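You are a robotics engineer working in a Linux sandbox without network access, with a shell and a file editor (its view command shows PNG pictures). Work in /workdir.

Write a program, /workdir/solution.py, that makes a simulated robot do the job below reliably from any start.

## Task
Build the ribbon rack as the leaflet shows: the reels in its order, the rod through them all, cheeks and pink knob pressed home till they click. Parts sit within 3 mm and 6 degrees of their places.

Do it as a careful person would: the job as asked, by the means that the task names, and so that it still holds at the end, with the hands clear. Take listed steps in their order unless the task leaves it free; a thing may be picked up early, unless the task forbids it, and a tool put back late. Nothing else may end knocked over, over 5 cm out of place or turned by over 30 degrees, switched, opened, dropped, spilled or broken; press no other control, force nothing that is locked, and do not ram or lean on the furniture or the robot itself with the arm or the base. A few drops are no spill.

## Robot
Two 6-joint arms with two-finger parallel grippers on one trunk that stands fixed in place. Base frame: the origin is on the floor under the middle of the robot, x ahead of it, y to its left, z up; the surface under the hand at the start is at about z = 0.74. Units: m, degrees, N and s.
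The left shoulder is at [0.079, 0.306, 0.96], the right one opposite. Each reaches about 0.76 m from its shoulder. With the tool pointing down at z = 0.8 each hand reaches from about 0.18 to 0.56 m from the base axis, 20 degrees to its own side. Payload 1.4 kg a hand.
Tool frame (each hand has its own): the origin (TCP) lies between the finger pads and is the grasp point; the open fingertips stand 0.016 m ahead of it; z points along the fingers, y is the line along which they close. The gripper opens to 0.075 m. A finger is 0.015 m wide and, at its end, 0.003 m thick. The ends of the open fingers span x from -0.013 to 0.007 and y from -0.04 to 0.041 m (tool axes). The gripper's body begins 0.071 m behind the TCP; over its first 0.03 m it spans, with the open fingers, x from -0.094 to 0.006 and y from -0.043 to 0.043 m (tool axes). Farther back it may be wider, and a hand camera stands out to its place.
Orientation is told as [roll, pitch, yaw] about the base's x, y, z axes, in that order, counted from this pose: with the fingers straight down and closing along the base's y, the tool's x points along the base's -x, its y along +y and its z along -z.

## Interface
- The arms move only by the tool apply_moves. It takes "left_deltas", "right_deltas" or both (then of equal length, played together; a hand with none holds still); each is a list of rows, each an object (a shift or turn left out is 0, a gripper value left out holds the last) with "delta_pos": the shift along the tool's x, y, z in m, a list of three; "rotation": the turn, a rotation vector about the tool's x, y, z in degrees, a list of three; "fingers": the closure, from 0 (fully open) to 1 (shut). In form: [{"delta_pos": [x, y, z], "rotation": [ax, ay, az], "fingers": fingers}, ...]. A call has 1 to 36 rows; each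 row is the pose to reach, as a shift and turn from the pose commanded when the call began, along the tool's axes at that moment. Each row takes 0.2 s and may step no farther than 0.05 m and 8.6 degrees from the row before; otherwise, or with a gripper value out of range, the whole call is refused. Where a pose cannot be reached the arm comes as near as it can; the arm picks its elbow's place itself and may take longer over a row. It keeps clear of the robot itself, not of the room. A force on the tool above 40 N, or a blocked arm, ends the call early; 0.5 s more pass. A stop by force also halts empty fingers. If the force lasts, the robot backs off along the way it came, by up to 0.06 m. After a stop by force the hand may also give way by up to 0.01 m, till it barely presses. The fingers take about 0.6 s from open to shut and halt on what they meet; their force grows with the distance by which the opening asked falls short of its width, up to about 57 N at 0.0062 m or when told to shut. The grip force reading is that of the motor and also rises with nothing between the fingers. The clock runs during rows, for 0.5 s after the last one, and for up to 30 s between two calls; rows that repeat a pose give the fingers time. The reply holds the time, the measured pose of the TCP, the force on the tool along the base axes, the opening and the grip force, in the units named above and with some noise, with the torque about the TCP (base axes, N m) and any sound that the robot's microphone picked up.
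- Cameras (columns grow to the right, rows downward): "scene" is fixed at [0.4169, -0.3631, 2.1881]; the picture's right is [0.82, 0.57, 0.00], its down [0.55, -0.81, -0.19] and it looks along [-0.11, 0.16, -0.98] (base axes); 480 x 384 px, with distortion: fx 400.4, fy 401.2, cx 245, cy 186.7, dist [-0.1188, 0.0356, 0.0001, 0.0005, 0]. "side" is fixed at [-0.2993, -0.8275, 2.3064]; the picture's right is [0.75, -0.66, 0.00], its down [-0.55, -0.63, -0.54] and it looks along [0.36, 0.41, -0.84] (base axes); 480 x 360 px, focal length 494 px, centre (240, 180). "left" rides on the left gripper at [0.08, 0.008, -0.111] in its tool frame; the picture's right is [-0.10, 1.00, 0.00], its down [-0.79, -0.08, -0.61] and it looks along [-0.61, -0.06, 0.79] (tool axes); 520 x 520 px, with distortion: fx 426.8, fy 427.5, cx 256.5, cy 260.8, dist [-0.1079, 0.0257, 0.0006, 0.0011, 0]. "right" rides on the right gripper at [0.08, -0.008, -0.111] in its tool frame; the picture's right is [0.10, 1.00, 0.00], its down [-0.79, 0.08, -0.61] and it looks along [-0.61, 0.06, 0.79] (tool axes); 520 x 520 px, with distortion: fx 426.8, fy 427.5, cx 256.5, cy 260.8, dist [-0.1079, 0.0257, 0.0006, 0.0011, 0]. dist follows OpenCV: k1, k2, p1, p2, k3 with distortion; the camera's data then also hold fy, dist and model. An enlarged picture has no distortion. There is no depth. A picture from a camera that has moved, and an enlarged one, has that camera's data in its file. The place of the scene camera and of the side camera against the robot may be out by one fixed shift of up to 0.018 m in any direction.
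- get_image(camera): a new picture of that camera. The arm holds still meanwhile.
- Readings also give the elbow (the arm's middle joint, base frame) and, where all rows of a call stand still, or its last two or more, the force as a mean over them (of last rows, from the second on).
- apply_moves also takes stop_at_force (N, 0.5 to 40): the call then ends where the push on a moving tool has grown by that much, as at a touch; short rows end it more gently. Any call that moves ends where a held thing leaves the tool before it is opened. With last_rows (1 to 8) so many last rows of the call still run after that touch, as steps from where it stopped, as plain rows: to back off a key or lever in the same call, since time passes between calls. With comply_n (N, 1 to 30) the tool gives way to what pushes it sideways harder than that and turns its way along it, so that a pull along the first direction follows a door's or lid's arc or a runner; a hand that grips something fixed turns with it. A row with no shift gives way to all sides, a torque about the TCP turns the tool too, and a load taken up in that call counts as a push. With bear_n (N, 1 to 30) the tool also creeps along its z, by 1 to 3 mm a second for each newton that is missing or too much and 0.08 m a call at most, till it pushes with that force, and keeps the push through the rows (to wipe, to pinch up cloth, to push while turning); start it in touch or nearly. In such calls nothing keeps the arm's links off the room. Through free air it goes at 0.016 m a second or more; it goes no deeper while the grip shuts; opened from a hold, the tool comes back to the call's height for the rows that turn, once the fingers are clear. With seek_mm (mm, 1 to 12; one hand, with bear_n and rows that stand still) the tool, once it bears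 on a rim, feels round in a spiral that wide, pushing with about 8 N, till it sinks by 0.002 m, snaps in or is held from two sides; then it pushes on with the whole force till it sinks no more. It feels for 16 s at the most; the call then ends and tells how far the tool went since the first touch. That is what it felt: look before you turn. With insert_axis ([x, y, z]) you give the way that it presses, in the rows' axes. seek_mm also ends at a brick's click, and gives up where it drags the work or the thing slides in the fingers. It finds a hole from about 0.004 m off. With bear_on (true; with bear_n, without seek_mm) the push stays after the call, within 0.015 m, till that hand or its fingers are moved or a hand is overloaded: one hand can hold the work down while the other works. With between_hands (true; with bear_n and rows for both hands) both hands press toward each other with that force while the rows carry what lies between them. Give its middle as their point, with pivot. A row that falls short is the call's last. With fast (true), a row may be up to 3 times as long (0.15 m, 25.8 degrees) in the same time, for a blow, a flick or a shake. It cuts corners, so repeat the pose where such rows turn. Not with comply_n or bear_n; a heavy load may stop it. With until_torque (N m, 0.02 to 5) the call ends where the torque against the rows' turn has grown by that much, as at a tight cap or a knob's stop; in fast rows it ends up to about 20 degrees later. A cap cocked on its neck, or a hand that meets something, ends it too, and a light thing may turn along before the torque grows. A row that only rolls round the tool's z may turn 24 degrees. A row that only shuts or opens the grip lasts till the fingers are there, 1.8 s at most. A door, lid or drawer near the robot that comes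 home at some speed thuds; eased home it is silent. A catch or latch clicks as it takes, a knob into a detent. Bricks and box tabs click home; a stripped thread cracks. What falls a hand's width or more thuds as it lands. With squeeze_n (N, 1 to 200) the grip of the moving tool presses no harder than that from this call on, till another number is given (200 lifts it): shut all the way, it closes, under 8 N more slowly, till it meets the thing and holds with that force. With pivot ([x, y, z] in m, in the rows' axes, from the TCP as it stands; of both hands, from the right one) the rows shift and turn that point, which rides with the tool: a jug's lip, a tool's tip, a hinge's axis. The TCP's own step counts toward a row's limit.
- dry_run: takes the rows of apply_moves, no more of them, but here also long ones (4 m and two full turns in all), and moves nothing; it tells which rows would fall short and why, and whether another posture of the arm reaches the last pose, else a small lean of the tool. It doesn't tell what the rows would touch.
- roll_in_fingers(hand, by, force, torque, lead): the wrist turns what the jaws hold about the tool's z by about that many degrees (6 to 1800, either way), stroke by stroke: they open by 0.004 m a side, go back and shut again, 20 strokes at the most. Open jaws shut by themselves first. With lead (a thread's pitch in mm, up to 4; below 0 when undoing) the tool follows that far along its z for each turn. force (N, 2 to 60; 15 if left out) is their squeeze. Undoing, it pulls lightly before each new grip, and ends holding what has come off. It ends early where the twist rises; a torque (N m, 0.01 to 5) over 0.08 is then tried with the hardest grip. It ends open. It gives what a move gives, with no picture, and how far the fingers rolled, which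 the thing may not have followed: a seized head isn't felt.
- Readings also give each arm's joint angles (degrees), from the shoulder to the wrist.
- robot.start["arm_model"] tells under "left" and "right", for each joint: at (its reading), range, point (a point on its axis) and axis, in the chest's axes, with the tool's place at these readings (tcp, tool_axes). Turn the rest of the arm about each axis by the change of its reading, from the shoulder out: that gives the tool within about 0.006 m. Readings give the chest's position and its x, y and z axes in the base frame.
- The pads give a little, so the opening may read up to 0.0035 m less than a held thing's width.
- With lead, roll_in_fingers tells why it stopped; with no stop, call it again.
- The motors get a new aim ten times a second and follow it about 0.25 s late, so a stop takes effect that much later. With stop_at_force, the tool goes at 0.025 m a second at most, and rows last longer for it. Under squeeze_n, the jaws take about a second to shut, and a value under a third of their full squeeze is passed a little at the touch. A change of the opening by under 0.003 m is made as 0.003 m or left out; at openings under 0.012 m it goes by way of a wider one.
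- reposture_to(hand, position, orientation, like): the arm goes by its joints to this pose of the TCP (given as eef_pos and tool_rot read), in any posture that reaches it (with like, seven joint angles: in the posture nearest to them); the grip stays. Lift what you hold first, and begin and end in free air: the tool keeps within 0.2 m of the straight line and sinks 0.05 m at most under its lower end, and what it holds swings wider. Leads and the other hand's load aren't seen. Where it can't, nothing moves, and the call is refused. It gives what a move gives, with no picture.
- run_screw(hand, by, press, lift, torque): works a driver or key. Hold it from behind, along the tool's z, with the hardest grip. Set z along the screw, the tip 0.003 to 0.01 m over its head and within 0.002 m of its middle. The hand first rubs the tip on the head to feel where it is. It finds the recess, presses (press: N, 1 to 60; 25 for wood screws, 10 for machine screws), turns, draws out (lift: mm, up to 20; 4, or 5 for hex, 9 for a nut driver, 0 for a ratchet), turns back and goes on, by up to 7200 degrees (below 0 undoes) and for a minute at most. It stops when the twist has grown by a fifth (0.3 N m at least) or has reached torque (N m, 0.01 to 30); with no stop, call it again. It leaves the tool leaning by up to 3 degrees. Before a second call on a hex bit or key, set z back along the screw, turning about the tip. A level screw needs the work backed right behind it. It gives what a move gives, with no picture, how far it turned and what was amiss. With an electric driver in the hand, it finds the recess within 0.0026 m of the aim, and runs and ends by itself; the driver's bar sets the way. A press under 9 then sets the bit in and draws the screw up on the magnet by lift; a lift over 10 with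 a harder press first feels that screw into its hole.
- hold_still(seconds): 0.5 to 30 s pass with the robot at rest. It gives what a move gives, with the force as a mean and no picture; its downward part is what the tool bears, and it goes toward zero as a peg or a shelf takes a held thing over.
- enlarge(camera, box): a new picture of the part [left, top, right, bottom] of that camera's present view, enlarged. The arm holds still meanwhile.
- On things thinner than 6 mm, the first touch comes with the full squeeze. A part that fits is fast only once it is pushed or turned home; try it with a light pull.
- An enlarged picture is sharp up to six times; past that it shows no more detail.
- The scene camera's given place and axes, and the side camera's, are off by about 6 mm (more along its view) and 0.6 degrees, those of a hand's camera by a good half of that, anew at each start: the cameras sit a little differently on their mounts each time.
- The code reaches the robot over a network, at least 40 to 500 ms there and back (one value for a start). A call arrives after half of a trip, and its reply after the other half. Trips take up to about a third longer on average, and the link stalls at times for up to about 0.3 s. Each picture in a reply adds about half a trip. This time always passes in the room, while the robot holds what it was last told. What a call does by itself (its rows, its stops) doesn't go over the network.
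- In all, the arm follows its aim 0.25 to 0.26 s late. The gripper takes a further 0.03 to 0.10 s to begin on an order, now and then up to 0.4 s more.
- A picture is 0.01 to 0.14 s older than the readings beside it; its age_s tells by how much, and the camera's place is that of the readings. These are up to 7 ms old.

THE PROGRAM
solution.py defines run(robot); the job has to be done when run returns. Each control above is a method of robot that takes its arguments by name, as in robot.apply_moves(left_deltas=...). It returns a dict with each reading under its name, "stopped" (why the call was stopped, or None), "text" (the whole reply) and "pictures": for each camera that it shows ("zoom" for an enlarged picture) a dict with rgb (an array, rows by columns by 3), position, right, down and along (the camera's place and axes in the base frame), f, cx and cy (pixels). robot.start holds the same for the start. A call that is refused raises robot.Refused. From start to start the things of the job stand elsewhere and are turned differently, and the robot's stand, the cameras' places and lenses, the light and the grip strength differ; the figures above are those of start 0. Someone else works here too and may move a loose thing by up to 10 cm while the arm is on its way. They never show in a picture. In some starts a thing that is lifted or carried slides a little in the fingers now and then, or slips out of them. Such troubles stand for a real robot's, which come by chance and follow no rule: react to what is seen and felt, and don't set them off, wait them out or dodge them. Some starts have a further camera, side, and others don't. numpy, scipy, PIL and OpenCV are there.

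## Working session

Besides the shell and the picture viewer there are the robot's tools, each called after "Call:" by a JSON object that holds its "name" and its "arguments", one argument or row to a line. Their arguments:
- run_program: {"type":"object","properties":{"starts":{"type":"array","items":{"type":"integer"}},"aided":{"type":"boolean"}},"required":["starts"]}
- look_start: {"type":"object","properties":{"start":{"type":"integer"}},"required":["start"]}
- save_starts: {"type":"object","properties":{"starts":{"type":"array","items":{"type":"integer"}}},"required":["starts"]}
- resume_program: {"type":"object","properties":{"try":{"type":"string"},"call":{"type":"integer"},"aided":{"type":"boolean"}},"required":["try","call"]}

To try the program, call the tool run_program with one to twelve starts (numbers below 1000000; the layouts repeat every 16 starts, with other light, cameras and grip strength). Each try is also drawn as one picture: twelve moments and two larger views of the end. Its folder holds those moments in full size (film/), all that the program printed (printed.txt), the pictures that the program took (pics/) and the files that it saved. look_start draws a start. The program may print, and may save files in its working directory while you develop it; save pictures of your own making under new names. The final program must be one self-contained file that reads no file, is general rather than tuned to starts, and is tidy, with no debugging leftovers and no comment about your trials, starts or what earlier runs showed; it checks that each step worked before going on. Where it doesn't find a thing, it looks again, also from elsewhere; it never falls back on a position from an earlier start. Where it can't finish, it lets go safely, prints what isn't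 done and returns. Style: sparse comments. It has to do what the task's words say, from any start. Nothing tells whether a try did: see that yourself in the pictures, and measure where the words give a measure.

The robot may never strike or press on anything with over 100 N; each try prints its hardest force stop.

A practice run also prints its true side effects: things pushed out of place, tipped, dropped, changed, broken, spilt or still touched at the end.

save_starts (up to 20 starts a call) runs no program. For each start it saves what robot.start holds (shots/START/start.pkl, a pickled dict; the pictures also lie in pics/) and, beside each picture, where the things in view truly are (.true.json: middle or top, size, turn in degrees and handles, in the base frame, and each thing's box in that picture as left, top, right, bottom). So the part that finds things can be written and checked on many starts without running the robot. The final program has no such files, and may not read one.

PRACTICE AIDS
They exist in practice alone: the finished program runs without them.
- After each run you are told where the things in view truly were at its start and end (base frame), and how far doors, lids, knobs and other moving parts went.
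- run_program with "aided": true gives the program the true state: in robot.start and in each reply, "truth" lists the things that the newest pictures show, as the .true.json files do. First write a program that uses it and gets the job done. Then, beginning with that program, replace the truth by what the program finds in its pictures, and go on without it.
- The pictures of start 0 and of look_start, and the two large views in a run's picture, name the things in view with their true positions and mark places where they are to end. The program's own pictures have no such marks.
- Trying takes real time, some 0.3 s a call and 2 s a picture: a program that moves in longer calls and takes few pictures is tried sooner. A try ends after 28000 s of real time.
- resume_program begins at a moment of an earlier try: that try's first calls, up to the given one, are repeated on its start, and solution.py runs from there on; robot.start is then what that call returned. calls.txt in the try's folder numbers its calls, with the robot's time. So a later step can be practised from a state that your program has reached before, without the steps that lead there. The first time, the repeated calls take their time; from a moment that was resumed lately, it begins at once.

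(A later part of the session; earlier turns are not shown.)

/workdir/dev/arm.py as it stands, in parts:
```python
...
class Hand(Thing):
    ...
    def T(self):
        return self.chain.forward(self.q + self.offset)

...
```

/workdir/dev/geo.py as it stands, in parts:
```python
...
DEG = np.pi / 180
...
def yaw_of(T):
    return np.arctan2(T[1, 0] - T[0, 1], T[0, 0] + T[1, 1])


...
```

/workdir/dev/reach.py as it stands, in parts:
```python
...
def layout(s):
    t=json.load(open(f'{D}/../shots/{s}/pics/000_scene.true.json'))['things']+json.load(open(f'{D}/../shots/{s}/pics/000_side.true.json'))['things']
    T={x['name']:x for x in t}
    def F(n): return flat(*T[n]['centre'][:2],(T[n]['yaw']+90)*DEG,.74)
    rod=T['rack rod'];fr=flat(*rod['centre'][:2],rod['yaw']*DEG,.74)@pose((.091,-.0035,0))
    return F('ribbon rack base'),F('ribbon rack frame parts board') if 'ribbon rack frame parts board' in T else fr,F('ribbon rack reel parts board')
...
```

```bash
cd /workdir/dev; cat see.py kin.py world.py
```

```text
# ---------------------------------------------------------------- seeing

class View:
    """A picture with its lens; T is the camera's place as the robot reports it."""

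    def __init__(self, picture, camera=None):
        self.camera = camera
        self.rgb = np.asarray(picture['rgb'])
        self.height, self.width = self.rgb.shape[:2]
        self.f = np.array([picture['f'], picture.get('fy', picture['f'])], float)
        self.c = np.array([picture['cx'], picture['cy']], float) - 0.5
        self.dist = np.array(picture.get('dist', np.zeros(5)), float)
        self.T = pose(picture['position'], square_up(np.array([picture[k] for k in ('right', 'down', 'along')]).T))
        self.smooth = cv2.GaussianBlur(self.rgb.astype(np.float32), (0, 0), 0.8)

    def project(self, points):
        """Pixels of points given in the camera's frame."""
        x, y = np.moveaxis(points[..., :2] / np.maximum(points[..., 2:], 1e-3), -1, 0)
        k1, k2, p1, p2, _ = self.dist
        r2 = np.minimum(x * x + y * y, 1.5)
        gain = 1 + k1 * r2 + k2 * r2 * r2
        return np.stack([x * gain + 2 * p1 * x * y + p2 * (r2 + 2 * x * x),
                         y * gain + 2 * p2 * x * y + p1 * (r2 + 2 * y * y)], -1) * self.f + self.c

    def rays(self, pixels):
        pixels = np.asarray(pixels, float)
        points = np.concatenate([(pixels - self.c) / self.f, np.ones(pixels.shape[:-1] + (1,))], -1)
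        for _ in range(6):
            points[..., :2] += (pixels - self.project(points)) / self.f
        return points / np.linalg.norm(points, axis=-1, keepdims=True)

    def inside(self, pixels, margin=0):
        return ((pixels >= margin) & (pixels <= np.array([self.width, self.height]) - 1 - margin)).all(-1)

    def colours(self, pixels):
        grid = pixels.reshape(len(pixels), -1, 2).astype(np.float32)
        found = cv2.remap(self.smooth, grid[..., 0], grid[..., 1], cv2.INTER_LINEAR, borderMode=cv2.BORDER_REPLICATE)
        return found.reshape(pixels.shape[:-1] + (3,))


def cast(bodies, rays):
    """Depth, normal and material met by rays; bodies are (solids, pose in the camera's frame)."""
    depth, normals = np.full(len(rays), np.inf), np.zeros((len(rays), 3))
    material = np.full(len(rays), MATERIALS.index('unknown'))
    for solids, T in bodies:
        eye, local = inv(T)[:3, 3], rays @ T[:3, :3]
        for solid in solids:
            to = solid.centre - eye
            near = np.flatnonzero(to @ to - (local @ to) ** 2 < solid.radius ** 2)
            if len(near):
                t, normal = solid.cast(eye, local[near])
                first = t < depth[near]
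                hit = near[first]
                depth[hit], normals[hit] = t[first], normal[first] @ T[:3, :3].T
                material[hit] = MATERIALS.index(solid.material)
    return depth, normals, material


def likeness(before, after, change, vague):
    """How much the steps between two colours are like the expected ones, from 0 to 1; one row for each edge point."""
    step = np.log((after + 8) / (before + 8))
    size = np.sqrt(np.einsum('nkc,nkc->nk', step, step))
    match = np.einsum('nkc,nc->nk', step, change.astype(np.float32)) / np.maximum(size, 1e-6)
    size = size * np.where(vague[:, None], 0.7, np.clip((match - 0.1) / 0.6, 0, 1))
    return size ** 2 / (size ** 2 + 0.14 ** 2)


def offset_slopes(view, points, normals):
    n = normals * view.f
    return np.c_[n, -(n * points[:, :2]).sum(1) / points[:, 2]] / points[:, 2:]


class Edges:
    """Points on the edges of one body that should show in a view, with the change of colour across each."""

    def __init__(self, view, solids, T, others, up, spacing=5):
        self.view = view
        eye = inv(T)[:3, 3]
        ends = np.concatenate([s.outline(eye) for s in solids if s.tracked])
        seen = apply(T, ends)
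        ahead = (seen[..., 2] > 0.01).any(1)
        ends, seen = ends[ahead], seen[ahead]
        length = np.linalg.norm(np.cross(seen[:, 0], seen[:, 1]), axis=1) / (seen.mean(1) ** 2).sum(1) * view.f[0]
        total = np.cumsum(np.minimum(length, 4000))
        marks = np.arange(spacing / 2, total[-1] if len(total) else 0, spacing)
        index = np.searchsorted(total, marks)
        part = (total[index] - marks) / np.minimum(length, 4000)[index]
        tangent = ends[index, 1] - ends[index, 0]
        points = ends[index, 0] + tangent * part[:, None]
        seen = apply(T, points)
        keep = view.inside(view.project(seen), -40) & (seen[:, 2] > 0.02)
        self.points, self.tangent, seen = points[keep], tangent[keep], seen[keep]
        pixels, normal = self.place(T)
        reach = np.linalg.norm(seen, axis=1)
        sides = view.rays(pixels + np.array([-0.3, 0.3, -2.5, 2.5])[:, None, None] * normal)
        depth, normals, material = (a.reshape(4, len(pixels), *a.shape[1:])
                                    for a in cast([(solids, T)] + others, sides.reshape(-1, 3)))
        shade = np.log(0.62 + 0.38 * normals @ up)
        tone = TONES[material] + shade[..., None]
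        slack = 0.3 * MM + 2.5 * reach / view.f[0]
        keep = (np.abs(depth[:2] - reach) < slack).any(0) & (depth[:2] > reach - 3 * slack).all(0)
        keep &= (material[0] != material[1]) | ((normals[0] * normals[1]).sum(1) < 0.85)
        plain = TONES[material]
        keep &= (np.linalg.norm(plain[:2] - plain[2:], axis=2) <= 0.4 * np.linalg.norm(plain[0] - plain[1], axis=1)).all(0)
        keep &= (material != MATERIALS.index('masked')).all(0)
        change = tone[1] - tone[0]
        size = np.linalg.norm(change, axis=1)
        vague = (material[:2] == MATERIALS.index('unknown')).any(0) | (size < 0.25)
        self.points, self.tangent = self.points[keep], self.tangent[keep]
        self.change = (change / np.maximum(size, 1e-6)[:, None])[keep]
        self.vague = vague[keep]
        self.weight = np.where(material[0] != material[1], 1.0, 0.6)[keep]

    def place(self, T):
        pixels = self.view.project(apply(T, self.points))
        along = self.view.project(apply(T, self.points + 0.01 * self.tangent)) - pixels
        along /= np.maximum(np.linalg.norm(along, axis=1, keepdims=True), 1e-9)
        return pixels, along[:, ::-1] * [-1, 1]

    def match(self, T, reach):
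        """For each point: its pixel, its normal, the offset to the nearest fitting edge and that edge's worth."""
        pixels, normal = self.place(T)
        steps = np.arange(-reach - 2, reach + 3)
        line = pixels[:, None] + steps[None, :, None] * normal[:, None]
        side = 1.2 * normal[:, None, ::-1] * [-1, 1]
        colours = sum(self.view.colours(line + k * side) for k in (-1, 0, 1)) / 3
        slope = np.linalg.norm(colours[:, 2:] - colours[:, :-2], axis=2)
        worth = likeness(colours[:, :-4], colours[:, 4:], self.change, self.vague)
        left, middle, right = slope[:, :-2], slope[:, 1:-1], slope[:, 2:]
        worth = worth * ((middle >= left) & (middle >= right) & self.view.inside(line[:, 2:-2], 2))
        best = (worth * middle ** 0.5 * np.exp(-(steps[2:-2] / (1.1 * reach)) ** 2)).argmax(1)
        a, b, c, worth = (v[np.arange(len(best)), best] for v in (left, middle, right, worth))
        offset = best - reach + np.clip(0.5 * (c - a) / np.maximum(2 * b - a - c, 1e-6), -0.5, 0.5)
        return pixels, normal, offset, worth

    def slopes(self, T, normal):
        """Change of each point's offset with a small shift and turn of the body."""
        across = offset_slopes(self.view, apply(T, self.points), normal) @ T[:3, :3]
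        return np.c_[across, np.cross(self.points, across)]


# ---------------------------------------------------------------- the arm's geometry

JOINTS = [0, 1, 3, 4, 5, 6]
DOWNWARD = np.diag([-1.0, 1.0, -1.0])


class Chain:
    def __init__(self, model, chest):
        self.rest = np.radians(model['at'])[JOINTS]
        self.limits = np.radians(model['range'])[JOINTS]
        self.points = apply(chest, np.array(model['point'])[JOINTS])
        self.axes = np.array([chest[:3, :3] @ unit(model['axis'][j]) for j in JOINTS])
        self.tool = chest @ pose(model['tcp'], square_up(np.array(model['tool_axes']).T))

    def frames(self, q):
        R, t, axes, points = np.eye(3), np.zeros(3), np.empty((6, 3)), np.empty((6, 3))
        for j in range(6):
            axes[j], points[j] = R @ self.axes[j], R @ self.points[j] + t
            R = R @ turn(self.axes[j] * (q[j] - self.rest[j]))
            t = points[j] - R @ self.points[j]
        return pose(t, R) @ self.tool, axes, points

    def forward(self, q):
        return self.frames(q)[0]

    def jacobian(self, q):
        T, axes, points = self.frames(q)
        return T, np.vstack([np.cross(axes, T[:3, 3] - points).T, axes.T])

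    def solve(self, goal, q, offset=0):
        """Joint angles near q that reach the goal, or None; the joints' limits are shifted by offset."""
        for _ in range(40):
            T, J = self.jacobian(q)
            miss = np.r_[goal[:3, 3] - T[:3, 3], 0.2 * cv2.Rodrigues(goal[:3, :3] @ T[:3, :3].T)[0].ravel()]
            if miss @ miss < 1e-11:
                return q
            J[3:] *= 0.2
            step = J.T @ np.linalg.solve(J @ J.T + 2e-5 * np.eye(6), miss)
            ahead = np.clip(q + step * min(1, 0.5 / np.abs(step).max()), *(self.limits.T + offset))
            if np.abs(ahead - q).max() < 1e-6:
                break
            q = ahead
        return None
# ---------------------------------------------------------------- what is where

def doubt(mm, degrees):
    return np.r_[np.broadcast_to(mm, 3) * MM, np.broadcast_to(degrees, 3) * DEG]


def upright(mm, degrees):
    return doubt((mm, mm, 0), (0, 0, degrees))


def round_part(mm, degrees):
    return doubt(mm, (degrees, 0, degrees))


class Thing:
    """A pose on a parent. Its six errors are part of the world's one Kalman filter."""

    def __init__(self, world, name, solids=(), parent=None, local=None, errors=np.zeros(6)):
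        self.world, self.name, self.solids, self.parent = world, name, solids, parent
        self.local = pose() if local is None else local
        self.slot = slice(6 * len(world.things), 6 * len(world.things) + 6)
        self.support = None
        world.things.append(self)
        world.P = np.pad(world.P, (0, 6))
        self.loosen(errors)

    @property
    def T(self):
        return self.parent.T @ self.local if self.parent else self.local

    def on(self, other):
        return inv(other.T) @ self.T

    def children(self):
        return [t for t in self.world.things if t.parent is self and t.solids]

    def motion(self):
        M = self.parent.motion() if self.parent else np.zeros((6, len(self.world.P)))
        M[:, self.slot] += adjoint(self.T)
        return M

    def motion_on(self, other):
        return adjoint(inv(self.T)) @ (self.motion() - other.motion())

    def shift(self, step):
        self.local = self.local @ nudge(step)

    def loosen(self, errors):
        self.world.P[self.slot, self.slot] += np.diag(np.square(errors))

    def put(self, parent, local, errors):
        self.parent, self.local = parent, local
        self.world.P[self.slot], self.world.P[:, self.slot] = 0, 0
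        self.loosen(errors)

    def pass_to(self, parent, errors):
        A = np.eye(len(self.world.P))
        A[self.slot] = self.motion_on(parent)
        self.world.P = A @ self.world.P @ A.T
        self.parent, self.local = parent, self.on(parent)
        self.loosen(errors)


class World:
    def __init__(self):
        self.things, self.P = [], np.zeros((0, 0))
        self.random = np.random.default_rng(0)
        self.table = Thing(self, 'table', [Solid(box(both(1500), both(1500), (-30, 0)), 'table', tracked=False)],
                           local=pose(Z * TABLE_Z), errors=doubt((0, 0, 4), 0))

    def shift(self, step):
        for thing in self.things:
            thing.shift(step[thing.slot])

    def update(self, H, g):
        damp = np.linalg.inv(np.eye(len(H)) + self.P @ H)
        self.shift(damp @ self.P @ g)
        self.P = damp @ self.P
        self.P = (self.P + self.P.T) / 2

    def edges(self, view, thing, spacing=5):
        to_view = inv(view.camera.T)
        others = [(t.solids, to_view @ t.T) for t in self.things if t is not thing and t.solids]
        return Edges(view, thing.solids, to_view @ thing.T, others, to_view[:3, 2], spacing)

    def search(self, view, edges):
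        """Tries many states that the filter still allows and returns the step to the one that fits best."""
        values, vectors = np.linalg.eigh(self.P)
        root = vectors * np.sqrt(np.maximum(values, 0))
        points, normals, moves, marks = [], [], [], []
        for thing, e in edges.items():
            T = thing.on(view.camera)
            G = adjoint(T) @ thing.motion_on(view.camera) @ root
            points.append(apply(T, e.points))
            normals.append(e.place(T)[1])
            moves.append(G[:3] + np.cross(G[3:].T, points[-1][:, None]).transpose(0, 2, 1))
            marks.append(np.c_[e.change, e.vague, e.weight])
        some = self.random.permutation(sum(map(len, points)))[:260]
        points, normals, moves, marks = (np.concatenate(a)[some] for a in (points, normals, moves, marks))
        across = np.einsum('ni,nik->nk', offset_slopes(view, points, normals), moves)
        _, spread, ways = np.linalg.svd(across / np.sqrt(len(points)), full_matrices=False)
        count = min(8, (spread > 0.8).sum())
        if spread[0] < 1.5:
            return np.zeros(len(root))
        spread, ways = spread[:count], ways[:count]
        moves = (moves @ ways.T).astype(np.float32)
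        best, width = np.zeros((1, count)), 1.5 * spread[0]
        while width > 1:
            scatter = np.minimum(1.5, width / spread)
            tries = self.random.normal(size=(int(np.clip(400 * np.sqrt(width), 500, 2500)), count)) * scatter
            tries = np.vstack([best, tries + best[self.random.integers(len(best), size=len(tries))]])
            pixels = view.project(points[:, None].astype(np.float32) + (moves @ tries.T.astype(np.float32)).transpose(0, 2, 1))
            side = np.clip(width / 3, 1.5, 7) * normals[:, None]
            score = likeness(view.colours(pixels - side), view.colours(pixels + side), marks[:, :3], marks[:, 3] > 0)
            score = np.where(view.inside(pixels), score, 0.2)
            score = np.average(score, 0, marks[:, 4] * (1 - 0.6 * marks[:, 3])) - 0.002 * (tries ** 2).sum(1)
            best, width = tries[np.argsort(-score)[:12]], width / 2.5
        return root @ ways.T @ best[0]

    def measure(self, view, edges, reach):
        H, g = np.zeros_like(self.P), np.zeros(len(self.P))
        floor = np.diag(doubt(0.12, 0.1) ** 2)
        for thing, e in edges.items():
            T = thing.on(view.camera)
            _, normal, offset, worth = e.match(T, reach)
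            J = e.slopes(T, normal)
            w = worth * e.weight / (1 + (offset / (0.3 * reach)) ** 2) / (0.4 * reach) ** 2
            A = J.T @ (J * w[:, None])
            soft, G = np.linalg.inv(np.eye(6) + A @ floor), thing.motion_on(view.camera)
            H += G.T @ soft @ A @ G
            g += G.T @ soft @ J.T @ (w * offset)
        return H, g

    def track(self, view, group):
        """Fits a group of things to a picture. Each gets the share of its edges found, or None if it is out of view."""
        def visible(spacing):
            found = {t: self.edges(view, t, spacing) for t in group}
            return {t: e for t, e in found.items() if len(e.points) * spacing > 30}

        for thing in group:
            thing.support = None
        edges = visible(7)
        if not edges:
            return
        total = self.search(view, edges)
        self.shift(total)
        for reaches in ((7, 5, 4), (3, 2, 2)):
            edges = visible(4)
            for reach in reaches:
                H, g = self.measure(view, edges, reach)
                step = np.linalg.solve(np.eye(len(H)) + self.P @ H, self.P @ (g + H @ total)) - total
                self.shift(step)
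                total = total + step
        for thing, e in edges.items():
            _, _, offset, worth = e.match(thing.on(view.camera), 2)
            clear = e.weight * np.where(e.vague, 0.1, 1) * view.inside(e.place(thing.on(view.camera))[0], 4)
            if clear.sum() > 8:
                thing.support = np.average((np.abs(offset) < 1.5) & (worth > 0.25), weights=clear)
        H, g = self.measure(view, {t: e for t, e in edges.items() if (t.support or 0) > FOUND}, 2)
        self.shift(-total)
        self.update(H, g + H @ total)


FOUND = 0.45
```

```bash
cd /workdir/dev; cat find.py arm.py cell.py dbg.py e7.py
```

```text
# ---------------------------------------------------------------- finding things anywhere on the table

CELL = 3 * MM
AREA = np.array([[0.05, 0.95], [-0.85, 0.85]])


def plan_view(view, height):
    """The picture as seen from straight above, rows along x and columns along y."""
    x, y = np.meshgrid(np.arange(*AREA[0], CELL), np.arange(*AREA[1], CELL), indexing='ij')
    seen = apply(inv(view.camera.T), np.stack([x, y, np.full_like(x, height)], -1))
    pixels = view.project(seen)
    return np.log(view.colours(pixels) + 8), view.inside(pixels) & (seen[..., 2] > 0.03)


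def portrait(things, half):
    """The first of some things and the rest on it, drawn from above on the table."""
    steps = np.arange(-half, half + 1) * CELL
    x, y = np.meshgrid(steps, steps, indexing='ij')
    rays = np.stack([x.ravel(), y.ravel(), np.full(x.size, -5.0)], -1)
    bodies = [(t.solids, pose(-5 * Z) @ t.on(things[0])) for t in things]
    depth, _, material = cast(bodies, rays / np.linalg.norm(rays, axis=1, keepdims=True))
    material[np.isinf(depth)] = MATERIALS.index('table')
    return TONES[material].reshape(x.shape + (3,)).astype(np.float32), np.isfinite(depth).reshape(x.shape)


def candidates(view, thing, yaws, count=3):
    """Likely places of a thing that lies flat on the table, the best first."""
    top, known = plan_view(view, thing.world.table.T[2, 3] + 0.018)
    half = int(max(np.linalg.norm(s.points[:, :2], axis=1).max() for s in thing.solids) / CELL) + 5
    drawn, mask = portrait([thing] + thing.children(), half)
    drawn, mask = cv2.GaussianBlur(drawn, (0, 0), 1.2), cv2.dilate(mask.astype(np.uint8), np.ones((11, 11), np.uint8))
    top = cv2.copyMakeBorder(np.where(known[..., None], top, np.median(top[known], 0)), *[half] * 4, cv2.BORDER_REPLICATE)
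    # Hue counts for more than brightness, which shadows change.
    top, drawn = (np.ascontiguousarray(a - 0.6 * a.mean(2, keepdims=True), np.float32) for a in (top, drawn))
    scores = []
    for yaw in yaws:
        M = cv2.getRotationMatrix2D((half, half), yaw, 1)
        turned, inside = (cv2.warpAffine(a, M, mask.shape) for a in (drawn, mask))
        inside = inside.astype(np.float32)
        turned = (turned - turned[inside > 0].mean(0)) * inside[..., None]
        sums = cv2.filter2D(np.dstack([top, (top ** 2).sum(2)]), -1, inside)[half:-half, half:-half]
        energy = sums[..., 3] - (sums[..., :3] ** 2).sum(2) / inside.sum()
        own = (turned ** 2).sum()
        scores.append(cv2.matchTemplate(top, turned, cv2.TM_CCORR) / np.sqrt(own * np.maximum(energy, 0.3 * own)))
    scores, found = np.array(scores), []
    for _ in range(count):
        k, i, j = np.unravel_index(scores.argmax(), scores.shape)
        found.append((scores[k, i, j], flat(AREA[0, 0] + i * CELL, AREA[1, 0] + j * CELL, yaws[k] * DEG)))
        scores[:, max(i - 10, 0):i + 11, max(j - 10, 0):j + 11] = -1
    return found


# ---------------------------------------------------------------- moving soft arms

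FRICTION = np.radians([0.42, 1.3, 1.05, 1.15, 1.08, 0.68])
STIFFNESS = np.array([80.0, 80, 80, 10, 10, 10])
OPENING = 75


class Setback(Exception):
    """A step that did not work out."""


class Hand(Thing):
    """The true joint angles are q + offset. A moving joint trails its aim by sag + way * FRICTION."""

    def __init__(self, world, side, start):
        self.chain = Chain(start['arm_model'][side], pose(start['chest position']))
        self.sign = 1 if side == 'left' else -1
        self.q = np.radians(start[side + '_joint angles'])[JOINTS]
        self.offset, self.sag, self.way = np.zeros((3, 6))
        super().__init__(world, side, errors=np.radians([1.3, 1.3, 1.3, 1.8, 1.8, 2.5]))
        self.read(start)
        self.aim = self.q.copy()
        self.mount = inv(self.chain.forward(self.q)) @ View(start['pictures'][side]).T
        self.camera = Thing(world, side, parent=self, local=self.mount, errors=doubt((2.3, 2.3, 4), 0.22))

    @property
    def T(self):
        return self.chain.forward(self.q + self.offset)

    def motion(self):
        _, axes, points = self.chain.frames(self.q + self.offset)
        M = np.zeros((6, len(self.world.P)))
        M[:, self.slot] = np.vstack([np.cross(points, axes).T, axes.T])
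        return M

    def shift(self, step):
        self.offset = self.offset + step

    def note(self, reading, rough):
        q = self.chain.solve(reading, rough)
        q = rough if q is None else q
        self.loosen(0.3 * DEG * np.sqrt(min(1, np.abs(q - self.q).max() / (15 * DEG))) * np.ones(6))
        self.q = q

    def read(self, reply):
        def value(name):
            return reply[f'{self.name}_{name}']
        rotation = Rotation.from_euler('xyz', value('tool_rot'), degrees=True).as_matrix() @ DOWNWARD
        self.note(pose(value('eef_pos'), rotation), np.radians(value('joint angles'))[JOINTS])
        self.gap, self.wrench = value('finger_gap') / MM, np.r_[value('contact_force'), value('ft_torque')]
        self.solids = hand_solids(round(self.gap * 2) / 2, self.sign)

    def angles(self, goal, near=None, margin=3):
        """The joint readings at which the hand truly stands at the goal, or None."""
        if near is None:
            out = goal[:3, 3] - self.chain.points[0]
            near = np.array([-self.sign * np.arctan2(out[1], out[0]), 0.8, 1.2, 0.8, 1.57, 0])
        q = self.chain.solve(goal, near + self.offset, self.offset)
        if q is None:
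            return None
        q = q - self.offset
        room = np.min([q - self.chain.limits[:, 0], self.chain.limits[:, 1] - q])
        return q if room > margin * DEG and q[2] > (20 + 2 * margin) * DEG else None

    def path(self, goals, step):
        """Joint readings along straight lines through the goals; by the joints where a line leaves the reach."""
        path, here = [self.q], self.T
        for goal in goals:
            end = self.angles(goal, path[-1])
            end = self.angles(goal) if end is None else end
            if end is None:
                raise Setback(f'the {self.name} hand cannot reach there')
            gap = gap_of(here, goal)
            count = int(max(np.linalg.norm(gap[:3]) / (step * MM), np.linalg.norm(gap[3:]) / (min(6, step / 2) * DEG))) + 1
            for k in range(1, count + 1):
                q = self.angles(here @ nudge(gap * k / count), path[-1])
                path.append(path[-1] + (end - path[-1]) / (count + 1 - k) if q is None else q)
            here = goal

    def aims(self, path):
        """Aims that lead each joint through a path by as much as its friction holds it back."""
        way = np.clip((self.aim - self.q - self.sag) / FRICTION, -1, 1)
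        aims = []
        for k in range(1, len(path)):
            ahead = path[min(k + 2, len(path) - 1)] - path[k - 1]
            way = np.where(np.abs(ahead) > 0.1 * DEG, np.sign(ahead), way)
            aims.append(path[k] + self.sag + way * FRICTION)
        self.way = way
        return aims

    def give(self, force):
        """How far the aim must lie beyond the joints for the tool to push with this force."""
        return self.chain.jacobian(self.q + self.offset)[1][:3].T @ force / STIFFNESS

    def rows(self, aims):
        origin, rows = self.chain.forward(self.aim), []
        for aim in aims:
            gap = gap_of(origin, self.chain.forward(aim))
            rows.append({'delta_pos': gap[:3].tolist(), 'rotation': np.degrees(gap[3:]).tolist()})
        return rows

    def stride(self, a, b):
        gap = gap_of(self.chain.forward(a), self.chain.forward(b))
        return max(np.linalg.norm(gap[:3]) / 0.045, np.linalg.norm(gap[3:]) / (7.8 * DEG))


class Rig:
    def __init__(self, robot):
        self.robot, self.world = robot, World()
        self.left, self.right = self.hands = [Hand(self.world, side, robot.start) for side in ('left', 'right')]
        self.fixed, self.overviews = [], {}
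        for name in ('scene', 'side'):
            if name in robot.start['pictures']:
                camera = Thing(self.world, name, local=View(robot.start['pictures'][name]).T, errors=doubt(11, 0.5))
                camera.overview = View(robot.start['pictures'][name], camera)
                self.fixed.append(camera)
        self.heard = ''

    def picture(self, camera, region=None):
        if region is None:
            view = View(self.robot.get_image(camera=camera.name)['pictures'][camera.name], camera)
        else:
            view = View(self.robot.enlarge(camera=camera.name, box=[int(b) for b in region])['pictures']['zoom'], camera)
        if camera.parent:
            camera.parent.note(view.T @ inv(camera.parent.mount), camera.parent.q)
        return view

    def play(self, plans, rest=3, gaps={}, **options):
        """Plays lists of joint aims, one for each hand. Returns False if the robot stopped short."""
        count = max(len(aims) for aims in plans.values())
        plans = {hand: [hand.aim] + list(aims) + [aims[-1]] * (count - len(aims) + rest) for hand, aims in plans.items()}
        rows = {hand: [] for hand in plans}
        for k in range(count + rest):
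            parts = int(max(hand.stride(*aims[k:k + 2]) for hand, aims in plans.items())) + 1
            for hand, aims in plans.items():
                rows[hand] += list(np.linspace(aims[k], aims[k + 1], parts + 1)[1:])
        self.heard = ''
        for first in range(0, len(rows[hand]), 36):
            deltas = {}
            for hand, aims in rows.items():
                aims = np.clip(aims[first:first + 36], *(hand.chain.limits + [0.5 * DEG, -0.5 * DEG]).T)
                grip = {'fingers': float(np.clip(1 - gaps[hand] / OPENING, 0, 1))} if hand in gaps else {}
                deltas[hand.name + '_deltas'] = [dict(row, **grip) for row in hand.rows(aims)]
                hand.aim = aims[-1]
            reply = self.robot.apply_moves(**deltas, **options)
            self.heard += reply['text']
            for hand in self.hands:
                hand.read(reply)
            if reply['stopped'] or 'out of reach' in reply['text']:
                for hand in plans:
                    self.reset(hand, reply)
                return False
        return True

    def reset(self, hand, reply):
        """After a stop the robot's aim is unknown; this sets it to where the hand is."""
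        hand.aim = hand.q.copy()
        try:
            hand.read(self.robot.reposture_to(hand=hand.name, position=list(reply[hand.name + '_eef_pos']),
                                              orientation=list(reply[hand.name + '_tool_rot']),
                                              like=list(reply[hand.name + '_joint angles'])))
        except self.robot.Refused:
            pass

    def move(self, goals, step=30, free=True, **options):
        """Takes hands through lists of poses."""
        paths = {hand: hand.path(poses, step) for hand, poses in goals.items()}
        done = self.play({hand: hand.aims(path) for hand, path in paths.items()}, **options)
        for hand, path in paths.items():
            if done and free:
                moved = np.abs(hand.q - path[max(0, len(path) - 4)]) > 0.15 * DEG
                hand.sag += np.where(moved, 0.3, 0) * (hand.aim - hand.q - hand.sag - hand.way * FRICTION)
        return done


# ---------------------------------------------------------------- the work place

def grip(yaw=0, lean=0, tilt=0):
    """Fingers down, turned by yaw, leant away from the camera, and tilted about the part's axis."""
    return spin(Y, -tilt) @ spin(Z, yaw) @ spin(Y, -lean) @ pose(rotation=DOWNWARD)


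def raised(T, mm):
    return at(z=mm) @ T


class Cell(Rig):
    def __init__(self, robot):
        super().__init__(robot)
        world, away = self.world, flat(5, 0, 0)
        self.table = world.table
        self.base = Thing(world, 'base', base_solids(), self.table, away)
        self.frame_board = Thing(world, 'frame board', frame_board_solids(), self.table, away)
        self.reel_board = Thing(world, 'reel board', reel_board_solids(), self.table, away)
        self.cheeks = [Thing(world, 'cheek', cheek_solids(), self.frame_board, at(60, y, 53.3), doubt(0.5, 1)) for y in (50, -50)]
        self.rod = Thing(world, 'rod', rod_solids(), self.frame_board, at(-90, 106.5, 34), round_part((0.7, 2, 0.5), 0.3))
        self.knob = Thing(world, 'knob', knob_solids(), self.frame_board, at(-12, -60, 24), round_part(1, 1))
        self.reels = {colour: Thing(world, colour + ' reel', reel_solids(colour), self.reel_board, at(x, y, 35), round_part(0.6, 1))
                      for colour, (x, y) in CRADLES.items()}

    def parking(self, hand):
        return pose((0.25, hand.sign * 0.55, 0.95)) @ grip(hand.sign * 30)

    def region(self, view, centre, radius):
        seen = apply(inv(view.camera.T), centre)
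        half = min(radius * MM * view.f[0] / seen[2], view.height / 2 - 1) * np.array([view.width / view.height, 1])
        middle = np.clip(view.project(seen), half, np.array([view.width, view.height]) - half)
        return np.r_[middle - half, middle + half]

    def look(self, camera, *things, region=None):
        view = self.picture(camera, region)
        for thing in things:
            self.world.track(view, [thing] + ([] if thing in self.hands else thing.children()))
        return view

    def pin(self, thing, camera, local, errors):
        """Sets a thing on the table where a camera saw it, so that it shares that camera's error."""
        thing.put(self.table, local, upright(300, 30))
        G = thing.motion_on(camera)[[0, 1, 5]] / errors[[0, 1, 5], None]
        self.world.update(G.T @ G, np.zeros(G.shape[1]))

    def survey(self):
        self.move({hand: [self.parking(hand)] for hand in self.hands}, gaps={hand: OPENING for hand in self.hands})
        scene = self.fixed[0]
        view = self.picture(scene)
        for thing in (self.base, self.frame_board, self.reel_board):
            self.pin(thing, scene, candidates(view, thing, np.arange(-45, 46, 6))[0][1], upright(5, 3))
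            self.world.track(view, [thing] + thing.children())
            self.look(scene, thing, region=self.region(view, thing.T[:3, 3], 190))
        for hand in self.hands:
            self.look(hand.camera, hand)


import pickle, time, traceback
np.set_printoptions(precision=1,suppress=True,linewidth=200)
_out=open('out.txt','w')
def say(*a): print(*a,file=_out,flush=True)
class Tap:
    def __init__(s,robot): s.r=robot;s.start=robot.start;s.log=[('start',{},robot.start)];s.Refused=robot.Refused;globals()['TAP']=s
    def __getattr__(s,name):
        def f(**k):
            r=getattr(s.r,name)(**k);s.log.append((name,k,r))
            ex=[l for l in r['text'].split('\n') if not l.startswith(('left_','right_','chest','time_s','taken')) and 'allow' not in l and 'times' not in l]
            if ex: say('  !',len(s.log)-1,ex)
            return r
        return f
    def save(s): pickle.dump(s.log,open('log.pkl','wb'))
def mmdeg(d): return d*np.r_[[1000]*3,[1/DEG]*3]
def sig(a,b): G=a.motion_on(b);return mmdeg(np.sqrt(np.abs(np.diag(G@a.world.P@G.T))))
def _overlay(view,sets,s=1.5,gamma=0.7):
    im=cv2.resize((255*(view.rgb/255.)**gamma).astype(np.uint8),None,fx=s,fy=s,interpolation=cv2.INTER_CUBIC)
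    for e,T in sets:
        if not len(e.points): continue
        px,n,off,w=e.match(T,2)
        for p,o,ww,vg in zip(px,off,w,e.vague):
            cv2.circle(im,tuple(int(v) for v in ((p+.5)*s-.5)*16),12,(0,255,0) if ww>.25 and abs(o)<1.5 else ((255,200,0) if vg else (255,0,0)),-1,cv2.LINE_AA,4)
    return im
_track=World.track
def _dtrack(self,view,group,*a,**k):
    before=[t.on(view.camera) for t in group];t0=time.process_time()
    r=_track(self,view,group,*a,**k);n=len(TAP.log)-1
    say(f'    {n} {view.camera.name}:',' '.join(f'{t.name}={t.support:.2f}' for t in group if t.support is not None),'moved',mmdeg(gap_of(before[0],group[0].on(view.camera))),f'{time.process_time()-t0:.1f}s')
    view.sets=getattr(view,'sets',[])+[(self.edges(view,t),t.on(view.camera)) for t in group]
    cv2.imwrite(f'ov_{n:03d}.jpg',_overlay(view,view.sets)[...,::-1])
    return r
World.track=_dtrack
def run(robot):
    robot=Tap(robot);c=Cell(robot);L,R=c.hands
    def err(t,G): return mmdeg(gap_of(G,t.T))
    try:
        c.survey();say('mount',[mmdeg(gap_of(h.mount,h.camera.local)) for h in c.hands])
        ck=c.cheeks[0];g=at(z=6)@grip(0,20);fb=c.frame_board
        for up in (70,25):
            G=raised(ck.T@g,up);c.move({L:[G]},gaps={L:40});c.look(L.camera,fb);say(up,err(L,raised(ck.T@g,up)),sig(ck,L))
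        c.move({L:[ck.T@g]},step=6);c.look(L.camera,fb);say(0,err(L,ck.T@g))
        c.move({L:[ck.T@g]},step=6);say(0,err(L,ck.T@g))
        c.play({L:[L.aim]*3},gaps={L:0});fb.loosen(upright(1,.5));c.look(L.camera,fb);say('gap',L.gap,err(L,ck.T@g))
        ck.pass_to(L,doubt(.5,1))
        c.move({L:[raised(L.T,25)]},step=4);c.look(L.camera,fb,ck);say('lifted',mmdeg(gap_of(inv(g),ck.local)),sig(ck,L))
        def seat(up): return c.base.T@at(0,SLOT_Y,AXIS_Z+up)
        def watch(): return c.base.T@at(0,-90,75)@grip(90,20)
        c.move({L:[raised(L.T,60),seat(85)@inv(ck.local),seat(50)@inv(ck.local)],R:[raised(watch(),60)]});c.look(L.camera,c.base,ck);c.look(R.camera,c.base,ck)
        say(50,err(ck,seat(50)),sig(ck,c.base),sig(ck,L))
        def see():
            c.look(L.camera,c.base,ck);return c.look(R.camera,c.base,ck)
        c.move({L:[seat(20)@inv(ck.local)],R:[watch()]},step=5);v=see()
        c.look(R.camera,c.base,ck,region=c.region(v,ck.T[:3,3]-Z*.035,30))
        for dx,dy in ((0,1),(0,1.7),(0,2.5),(0,-1),(1,0),(1.7,0),(-2.5,0),(-1,1),(1.7,1.7)):
            for it in range(4):
                c.move({L:[seat(14)@at(dx,dy)@inv(ck.local)]},step=3)
                e=err(ck,seat(14)@at(dx,dy))
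                if abs(e[:2]).max()<.4: break
            see();e0=err(ck,seat(0))
            c.move({L:[seat(7)@at(dx,dy)@inv(ck.local)]},step=1.5,free=False);c.base.loosen(upright(1,.5));ck.loosen(doubt(.3,.5));see()
            say(dx,dy,it,e0,'->',err(ck,seat(0)),L.wrench[:3])
            c.move({L:[raised(L.T,12)]},step=3,free=False);c.base.loosen(upright(1,.5));ck.loosen(doubt(.3,.5));see()
    except Exception: say(traceback.format_exc())
    finally: robot.save()
```

View /workdir/start0/pics/000_scene.png

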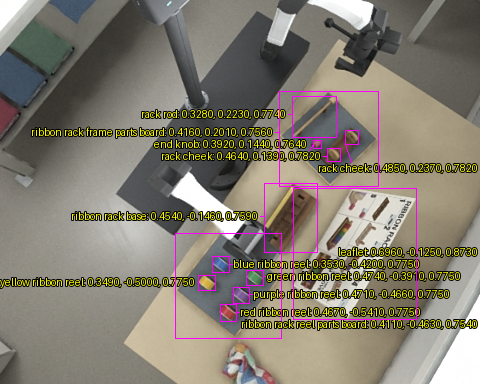

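```bash
cd /workdir/dev; cat reach.py tools.py; ls ../runs; ls ../runs/015 | head -50; cat ../runs/015/calls.txt | head -30; python3 -c "
import json
print(json.dumps(json.load(open('/workdir/shots/0/pics/000_scene.true.json')))[:3500])"
```

```text
from tools import *
def layout(s):
    t=json.load(open(f'{D}/../shots/{s}/pics/000_scene.true.json'))['things']+json.load(open(f'{D}/../shots/{s}/pics/000_side.true.json'))['things']
    T={x['name']:x for x in t}
    def F(n): return flat(*T[n]['centre'][:2],(T[n]['yaw']+90)*DEG,.74)
    rod=T['rack rod'];fr=flat(*rod['centre'][:2],rod['yaw']*DEG,.74)@pose((.091,-.0035,0))
    return F('ribbon rack base'),F('ribbon rack frame parts board') if 'ribbon rack frame parts board' in T else fr,F('ribbon rack reel parts board')
st=pickle.load(open(f'{D}/../shots/0/start.pkl','rb'))
ch={h:Chain(st['arm_model'][h],pose(st['chest position'])) for h in('left','right')}
DN=pose(rotation=DOWNWARD)
def tool(p,yaw,lean,fwd=0): return pose(np.array(p)*MM)@spin(Y,-fwd)@spin(Z,yaw)@spin(Y,-lean)@DN
def ok(h,T,up=.04):
    for dz in(0,up):
        G=pose((0,0,dz))@T;c=ch[h];d=G[:3,3]-c.points[0];a=np.arctan2(d[1],d[0])*(1 if h=='right' else -1)
        q=c.solve(G,np.array([a,.8,1.2,.8,1.57,0]))
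        if q is None or q[2]<35*DEG or np.min([q-c.limits[:,0],c.limits[:,1]-q])<5*DEG: return False
    return True
def rng(h,F,p,yaw,fwd=0):
    g=[l for l in range(-30,71,5) if ok(h,F@tool(p,yaw,l,fwd))]
    return f'{g[0]}..{g[-1]}'.rjust(8) if g else '       -'
if __name__=='__main__':
  print('    base           | L:cheekL A/B, cheekR A/B | L slotL A/B | L slotR A/B | R slotL A/B | R slotR A/B | R red f0/f15 | R pick red f0/f15| L rod pick, start, end | L knob A/B| R knob')
  for s in range(16):
    B,F,R=layout(s)
    print(str(s).rjust(2),B[:2,3].round(2),int(yaw_of(B)/DEG),'|',rng('left',F,(60,50,60),0),rng('left',F,(60,50,55),-90),rng('left',F,(60,-50,60),0),rng('left',F,(60,-50,55),-90),'|',
      rng('left',B,(0,89,55),0),rng('left',B,(0,89,50),-90),'|',rng('left',B,(0,-89,55),0),rng('left',B,(0,-89,50),-90),'|',rng('right',B,(0,89,55),0),rng('right',B,(0,89,50),90),'|',rng('right',B,(0,-89,55),0),rng('right',B,(0,-89,50),90),'|',
      rng('right',B,(0,68,52),90),rng('right',B,(0,68,52),90,15),'|',rng('right',R,(60,-75,42),90),rng('right',R,(60,-75,42),90,15),'|',rng('left',F,(-91,107,40),-90),rng('left',B,(0,325,52),-90),rng('left',B,(0,105,52),-90),'|',rng('left',F,(-12,-60,30),0),rng('left',F,(-12,-60,30),-90),'|',rng('right',B,(0,-110,52),90))
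import pickle,glob,json,sys,os
D=os.path.dirname(os.path.abspath(__file__))
for m in ('geo','shapes','see','kin','world','find','rec'): exec(open(f'{D}/{m}.py').read())
np.set_printoptions(precision=3,suppress=True,linewidth=170)
from PIL import Image
def log(n): return pickle.load(open(glob.glob(f'{D}/../runs/{n}*/log.pkl')[0],'rb'))
def pics(n): return [(k.get('tag'),k.get('camera'),c,p,k,r) for nm,k,r in log(n)[1:] for c,p in r['pictures'].items()]
def grid(ims,out,cols):
    w=max(i.shape[1] for i in ims);h=max(i.shape[0] for i in ims);rows=-(-len(ims)//cols)
    W=np.zeros((h*rows,w*cols,3),np.uint8)
    for k,i in enumerate(ims): W[h*(k//cols):h*(k//cols)+i.shape[0],w*(k%cols):w*(k%cols)+i.shape[1]]=i
    Image.fromarray(W).save(f'{D}/../pics/{out}.png')
def overlay(view,sets,s=2,gamma=0.75):
    im=cv2.resize((255*(view.rgb/255.)**gamma).astype(np.uint8),None,fx=s,fy=s,interpolation=cv2.INTER_CUBIC)
    for e,T in sets:
        if not len(e.points): continue
        px,n,off,w=e.match(T,2)
        for p,o,ww in zip(px,off,w):
            cv2.circle(im,tuple(int(v) for v in ((p+.5)*s-.5)*16),int(10*s**.5),(0,255,0) if ww>.3 and abs(o)<1 else (255,0,0),-1,cv2.LINE_AA,4)
    return im
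def rect(view,T,u,v,origin,ur,vr,res=0.25,step=10):
    # rectified picture of a plane of a body (mm)
    a=np.arange(ur[0],ur[1],res);b=np.arange(vr[0],vr[1],res)
    P=(np.array(origin)+a[None,:,None]*u+b[:,None,None]*v)*MM
    px=view.project(apply(T,P)).astype(np.float32)
    im=cv2.remap((255*(view.rgb/255.)**.7).astype(np.uint8),px[...,0],px[...,1],cv2.INTER_CUBIC)
    ov=im.copy()
    for x in range(int(np.ceil(ur[0]/step))*step,int(ur[1]),step):
        c=int(round((x-ur[0])/res));cv2.line(ov,(c,0),(c,len(b)),(0,255,255),1);cv2.putText(im,str(x),(c+1,10),0,.35,(0,0,255));cv2.putText(ov,str(x),(c+1,10),0,.35,(0,0,255))
    for y in range(int(np.ceil(vr[0]/step))*step,int(vr[1]),step):
        c=int(round((y-vr[0])/res));cv2.line(ov,(0,c),(len(a),c),(0,255,255),1);cv2.putText(im,str(y),(0,c-1),0,.35,(0,0,255));cv2.putText(ov,str(y),(0,c-1),0,.35,(0,0,255))
    return cv2.addWeighted(im,.75,ov,.25,0)
def simplefit(views,solids,T,others=lambda T:[],reaches=(24,12,6,3,2,2),sig=(.02,.02,.02,.05,.05,.05)):
    T0=T
    for reach in reaches:
        E=[Edges(v,solids,T,[(TABLE,T)]+others(T),T[:3,2]) for v in views]
        for it in range(3):
            H=np.diag(1/np.array(sig)**2);g=-H@gap_of(T0,T)
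            for e in E:
                if not len(e.points): continue
                px,n,off,w=e.match(T,reach);J=e.slopes(T,n)
                w=w*e.weight/(1+(off/(.35*reach))**2)/(.35*reach)**2
                H=H+J.T@(J*w[:,None]);g=g+J.T@(w*off)
            T=T@nudge(np.linalg.solve(H,g))
    return T,E
def scatter(sets,xr,yr,title='',size=(260,260),gs=(1,.5)):
    im=np.full((size[1],size[0],3),255,np.uint8);f=lambda x,y:(int((x-xr[0])/(xr[1]-xr[0])*size[0]),int((yr[1]-y)/(yr[1]-yr[0])*size[1]))
    for x in np.arange(np.ceil(xr[0]/gs[0]),xr[1]/gs[0])*gs[0]: cv2.line(im,f(x,yr[0]),f(x,yr[1]),(120,)*3 if x==0 else (220,)*3)
    for y in np.arange(np.ceil(yr[0]/gs[1]),yr[1]/gs[1])*gs[1]: cv2.line(im,f(xr[0],y),f(xr[1],y),(120,)*3 if y==0 else (220,)*3)
    for (xs,ys),c in zip(sets,[(220,0,0),(0,150,0),(0,0,255),(200,130,0),(150,0,150),(0,0,0)]*3):
        for x,y in zip(xs,ys): cv2.circle(im,f(x,y),2,c,-1)
    cv2.putText(im,title,(3,12),0,.4,(0,0,0));cv2.rectangle(im,(0,0),(size[0]-1,size[1]-1),(0,0,0));return im
002_start1
003_start1
004_start1
005_start4
006_start5
007_start6
008_start2
009_start2
010_start2
011_start3
011_start7
012_start4
013_start4
014_start13
015_start13
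{"time_s": 0.0, "things": [{"name": "ribbon rack base", "centre": [0.454, -0.146, 0.759], "size": [0.23, 0.11, 0.039], "yaw": -90.0, "tilt": 0, "foot_top_z": [0.74, 0.779], "box": [264, 183, 317, 252]}, {"name": "red ribbon reel", "centre": [0.467, -0.541, 0.775], "size": [0.052, 0.052, 0.03], "yaw": -3.0, "tilt": 90, "foot_top_z": [0.749, 0.801], "box": [220, 304, 236, 321]}, {"name": "yellow ribbon reel", "centre": [0.349, -0.5, 0.775], "size": [0.052, 0.052, 0.03], "yaw": -3.0, "tilt": 90, "foot_top_z": [0.749, 0.801], "box": [198, 275, 215, 290]}, {"name": "green ribbon reel", "centre": [0.474, -0.391, 0.775], "size": [0.052, 0.052, 0.03], "yaw": -2.0, "tilt": 90, "foot_top_z": [0.749, 0.801], "box": [246, 270, 263, 285]}, {"name": "blue ribbon reel", "centre": [0.353, -0.42, 0.775], "size": [0.052, 0.052, 0.03], "yaw": -2.0, "tilt": 90, "foot_top_z": [0.749, 0.801], "box": [212, 256, 229, 272]}, {"name": "purple ribbon reel", "centre": [0.471, -0.466, 0.775], "size": [0.052, 0.052, 0.03], "yaw": -3.0, "tilt": 90, "foot_top_z": [0.749, 0.801], "box": [233, 287, 249, 303]}, {"name": "rack rod", "centre": [0.328, 0.223, 0.774], "size": [0.024, 0.024, 0.227], "yaw": -12.0, "tilt": 90, "foot_top_z": [0.759, 0.788], "box": [292, 96, 336, 137]}, {"name": "rack cheek", "centre": [0.485, 0.237, 0.782], "size": [0.01, 0.048, 0.064], "yaw": -102.0, "tilt": 0, "foot_top_z": [0.75, 0.814], "box": [345, 130, 358, 144]}, {"name": "rack cheek", "centre": [0.464, 0.139, 0.782], "size": [0.01, 0.048, 0.064], "yaw": -102.0, "tilt": 0, "foot_top_z": [0.75, 0.814], "box": [327, 148, 340, 161]}, {"name": "end knob", "centre": [0.392, 0.144, 0.764], "size": [0.024, 0.024, 0.024], "yaw": -12.0, "tilt": 90, "foot_top_z": [0.749, 0.778], "box": [313, 140, 321, 148]}, {"name": "ribbon rack reel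 parts board", "centre": [0.411, -0.463, 0.754], "size": [0.27, 0.27, 0.028], "yaw": -93.0, "tilt": 0, "foot_top_z": [0.74, 0.768], "box": [175, 233, 281, 338]}, {"name": "ribbon rack frame parts board", "centre": [0.416, 0.201, 0.756], "size": [0.27, 0.27, 0.032], "yaw": -102.0, "tilt": 0, "foot_top_z": [0.74, 0.772], "box": [279, 91, 378, 186]}, {"name": "leaflet", "centre": [0.696, -0.125, 0.873], "size": [0.42, 0.193, 0.265], "yaw": -88.0, "tilt": 0, "foot_top_z": [0.74, 1.005], "box": [293, 188, 416, 319]}]}ls: cannot access '../runs/015': No such file or directory
cat: ../runs/015/calls.txt: No such file or directory
```

```bash
cd /workdir; ls pics | head -80; cd dev; python3 -c "
from reach import *
for s in range(16):
    B,F,R=layout(s)
    print(s,*[f'{n} {T[0,3]:.3f} {T[1,3]:.3f} {yaw_of(T)/DEG:.0f} |' for n,T in zip('BFR',(B,F,R))], [ (t['name'],t['centre'],t['yaw']) for t in json.load(open(f'../shots/{s}/pics/000_scene.true.json'))['things'] if t['name']=='leaflet'], [t['name'] for t in json.load(open(f'../shots/{s}/pics/000_scene.true.json'))['things'] if 'r' and not any(k in t['name'] for k in ('rack','reel','knob','leaflet'))])
"
```

```text
m.png
m1.png
m2.png
scenes.png
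0 B 0.454 -0.146 0 | F 0.416 0.201 -12 | R 0.411 -0.463 -3 | [('leaflet', [0.696, -0.125, 0.873], -88.0)] []
1 B 0.439 0.073 -20 | F 0.408 0.382 -10 | R 0.431 -0.250 -1 | [] []
2 B 0.564 0.040 -4 | F 0.513 0.360 6 | R 0.508 -0.262 1 | [] []
3 B 0.509 0.020 -22 | F 0.479 0.345 7 | R 0.477 -0.292 -3 | [] []
4 B 0.385 0.003 -4 | F 0.385 0.354 17 | R 0.351 -0.317 2 | [] []
5 B 0.470 -0.057 -1 | F 0.432 0.284 11 | R 0.402 -0.352 -8 | [('leaflet', [0.748, -0.047, 0.873], -85.0)] []
6 B 0.473 0.003 11 | F 0.407 0.345 -4 | R 0.414 -0.292 -4 | [] []
7 B 0.518 -0.138 6 | F 0.455 0.168 5 | R 0.451 -0.458 1 | [] []
8 B 0.484 -0.051 -2 | F 0.491 0.254 6 | R 0.467 -0.335 -7 | [] []
9 B 0.421 -0.127 -12 | F 0.441 0.175 -2 | R 0.412 -0.437 4 | [('leaflet', [0.733, -0.162, 0.873], -94.0)] []
10 B 0.514 -0.039 -14 | F 0.484 0.291 -4 | R 0.467 -0.342 1 | [] []
11 B 0.514 0.024 2 | F 0.480 0.330 18 | R 0.463 -0.287 -6 | [] []
12 B 0.420 0.016 -6 | F 0.353 0.312 -5 | R 0.380 -0.296 3 | [] ['doll quilt']
13 B 0.418 0.056 3 | F 0.373 0.385 13 | R 0.372 -0.262 -2 | [('leaflet', [0.714, 0.03, 0.873], -106.0)] []
14 B 0.470 0.022 6 | F 0.443 0.326 8 | R 0.418 -0.307 5 | [] []
15 B 0.490 -0.062 -18 | F 0.480 0.276 -11 | R 0.464 -0.347 -2 | [] []
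```

```bash
cd /workdir; cat runs/015_start13/calls.txt | head -30; ls runs/015_start13; ls runs/015_start13/film
```

```text
1 4.6 s apply_moves
2 4.7 s get_image
3 6.8 s enlarge
4 9.8 s enlarge
5 12.3 s enlarge
6 12.8 s get_image
7 13.2 s get_image
8 16.3 s apply_moves
9 16.4 s get_image
10 18.6 s apply_moves
11 18.7 s get_image
12 21.1 s apply_moves
13 21.2 s get_image
14 22.9 s apply_moves
15 25.0 s apply_moves
16 25.1 s get_image
17 28.1 s apply_moves
18 28.1 s get_image
19 32.1 s apply_moves
20 32.9 s reposture_to
21 33.7 s reposture_to
22 33.8 s get_image
23 34.2 s get_image
24 42.5 s apply_moves
25 47.0 s apply_moves
26 47.1 s get_image
27 47.6 s get_image
28 48.1 s enlarge
29 50.3 s apply_moves
30 51.9 s apply_moves
calls.txt
film
film.png
log.pkl
out.txt
ov_002.jpg
ov_003.jpg
ov_004.jpg
ov_005.jpg
ov_006.jpg
ov_007.jpg
ov_009.jpg
ov_011.jpg
ov_013.jpg
ov_016.jpg
ov_018.jpg
ov_022.jpg
ov_023.jpg
ov_026.jpg
ov_027.jpg
ov_028.jpg
ov_033.jpg
ov_034.jpg
ov_036.jpg
ov_037.jpg
ov_039.jpg
ov_040.jpg
ov_045.jpg
ov_046.jpg
ov_048.jpg
ov_049.jpg
ov_051.jpg
ov_052.jpg
ov_057.jpg
ov_058.jpg
ov_060.jpg
ov_061.jpg
ov_063.jpg
ov_064.jpg
ov_069.jpg
ov_070.jpg
ov_072.jpg
ov_073.jpg
ov_075.jpg
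ov_076.jpg
ov_081.jpg
ov_082.jpg
ov_084.jpg
ov_085.jpg
ov_087.jpg
ov_088.jpg
ov_093.jpg
ov_094.jpg
ov_096.jpg
ov_097.jpg
ov_099.jpg
ov_100.jpg
ov_105.jpg
ov_106.jpg
ov_108.jpg
ov_109.jpg
ov_111.jpg
ov_112.jpg
ov_117.jpg
ov_118.jpg
ov_120.jpg
ov_121.jpg
ov_123.jpg
ov_124.jpg
ov_129.jpg
ov_130.jpg
ov_132.jpg
ov_133.jpg
ov_135.jpg
ov_136.jpg
pics
printed.txt
solution.py
00_0s.png
01_10s.png
02_28s.png
03_43s.png
04_53s.png
05_65s.png
06_83s.png
07_96s.png
08_109s.png
09_123s.png
10_148s.png
11_165s.png
```

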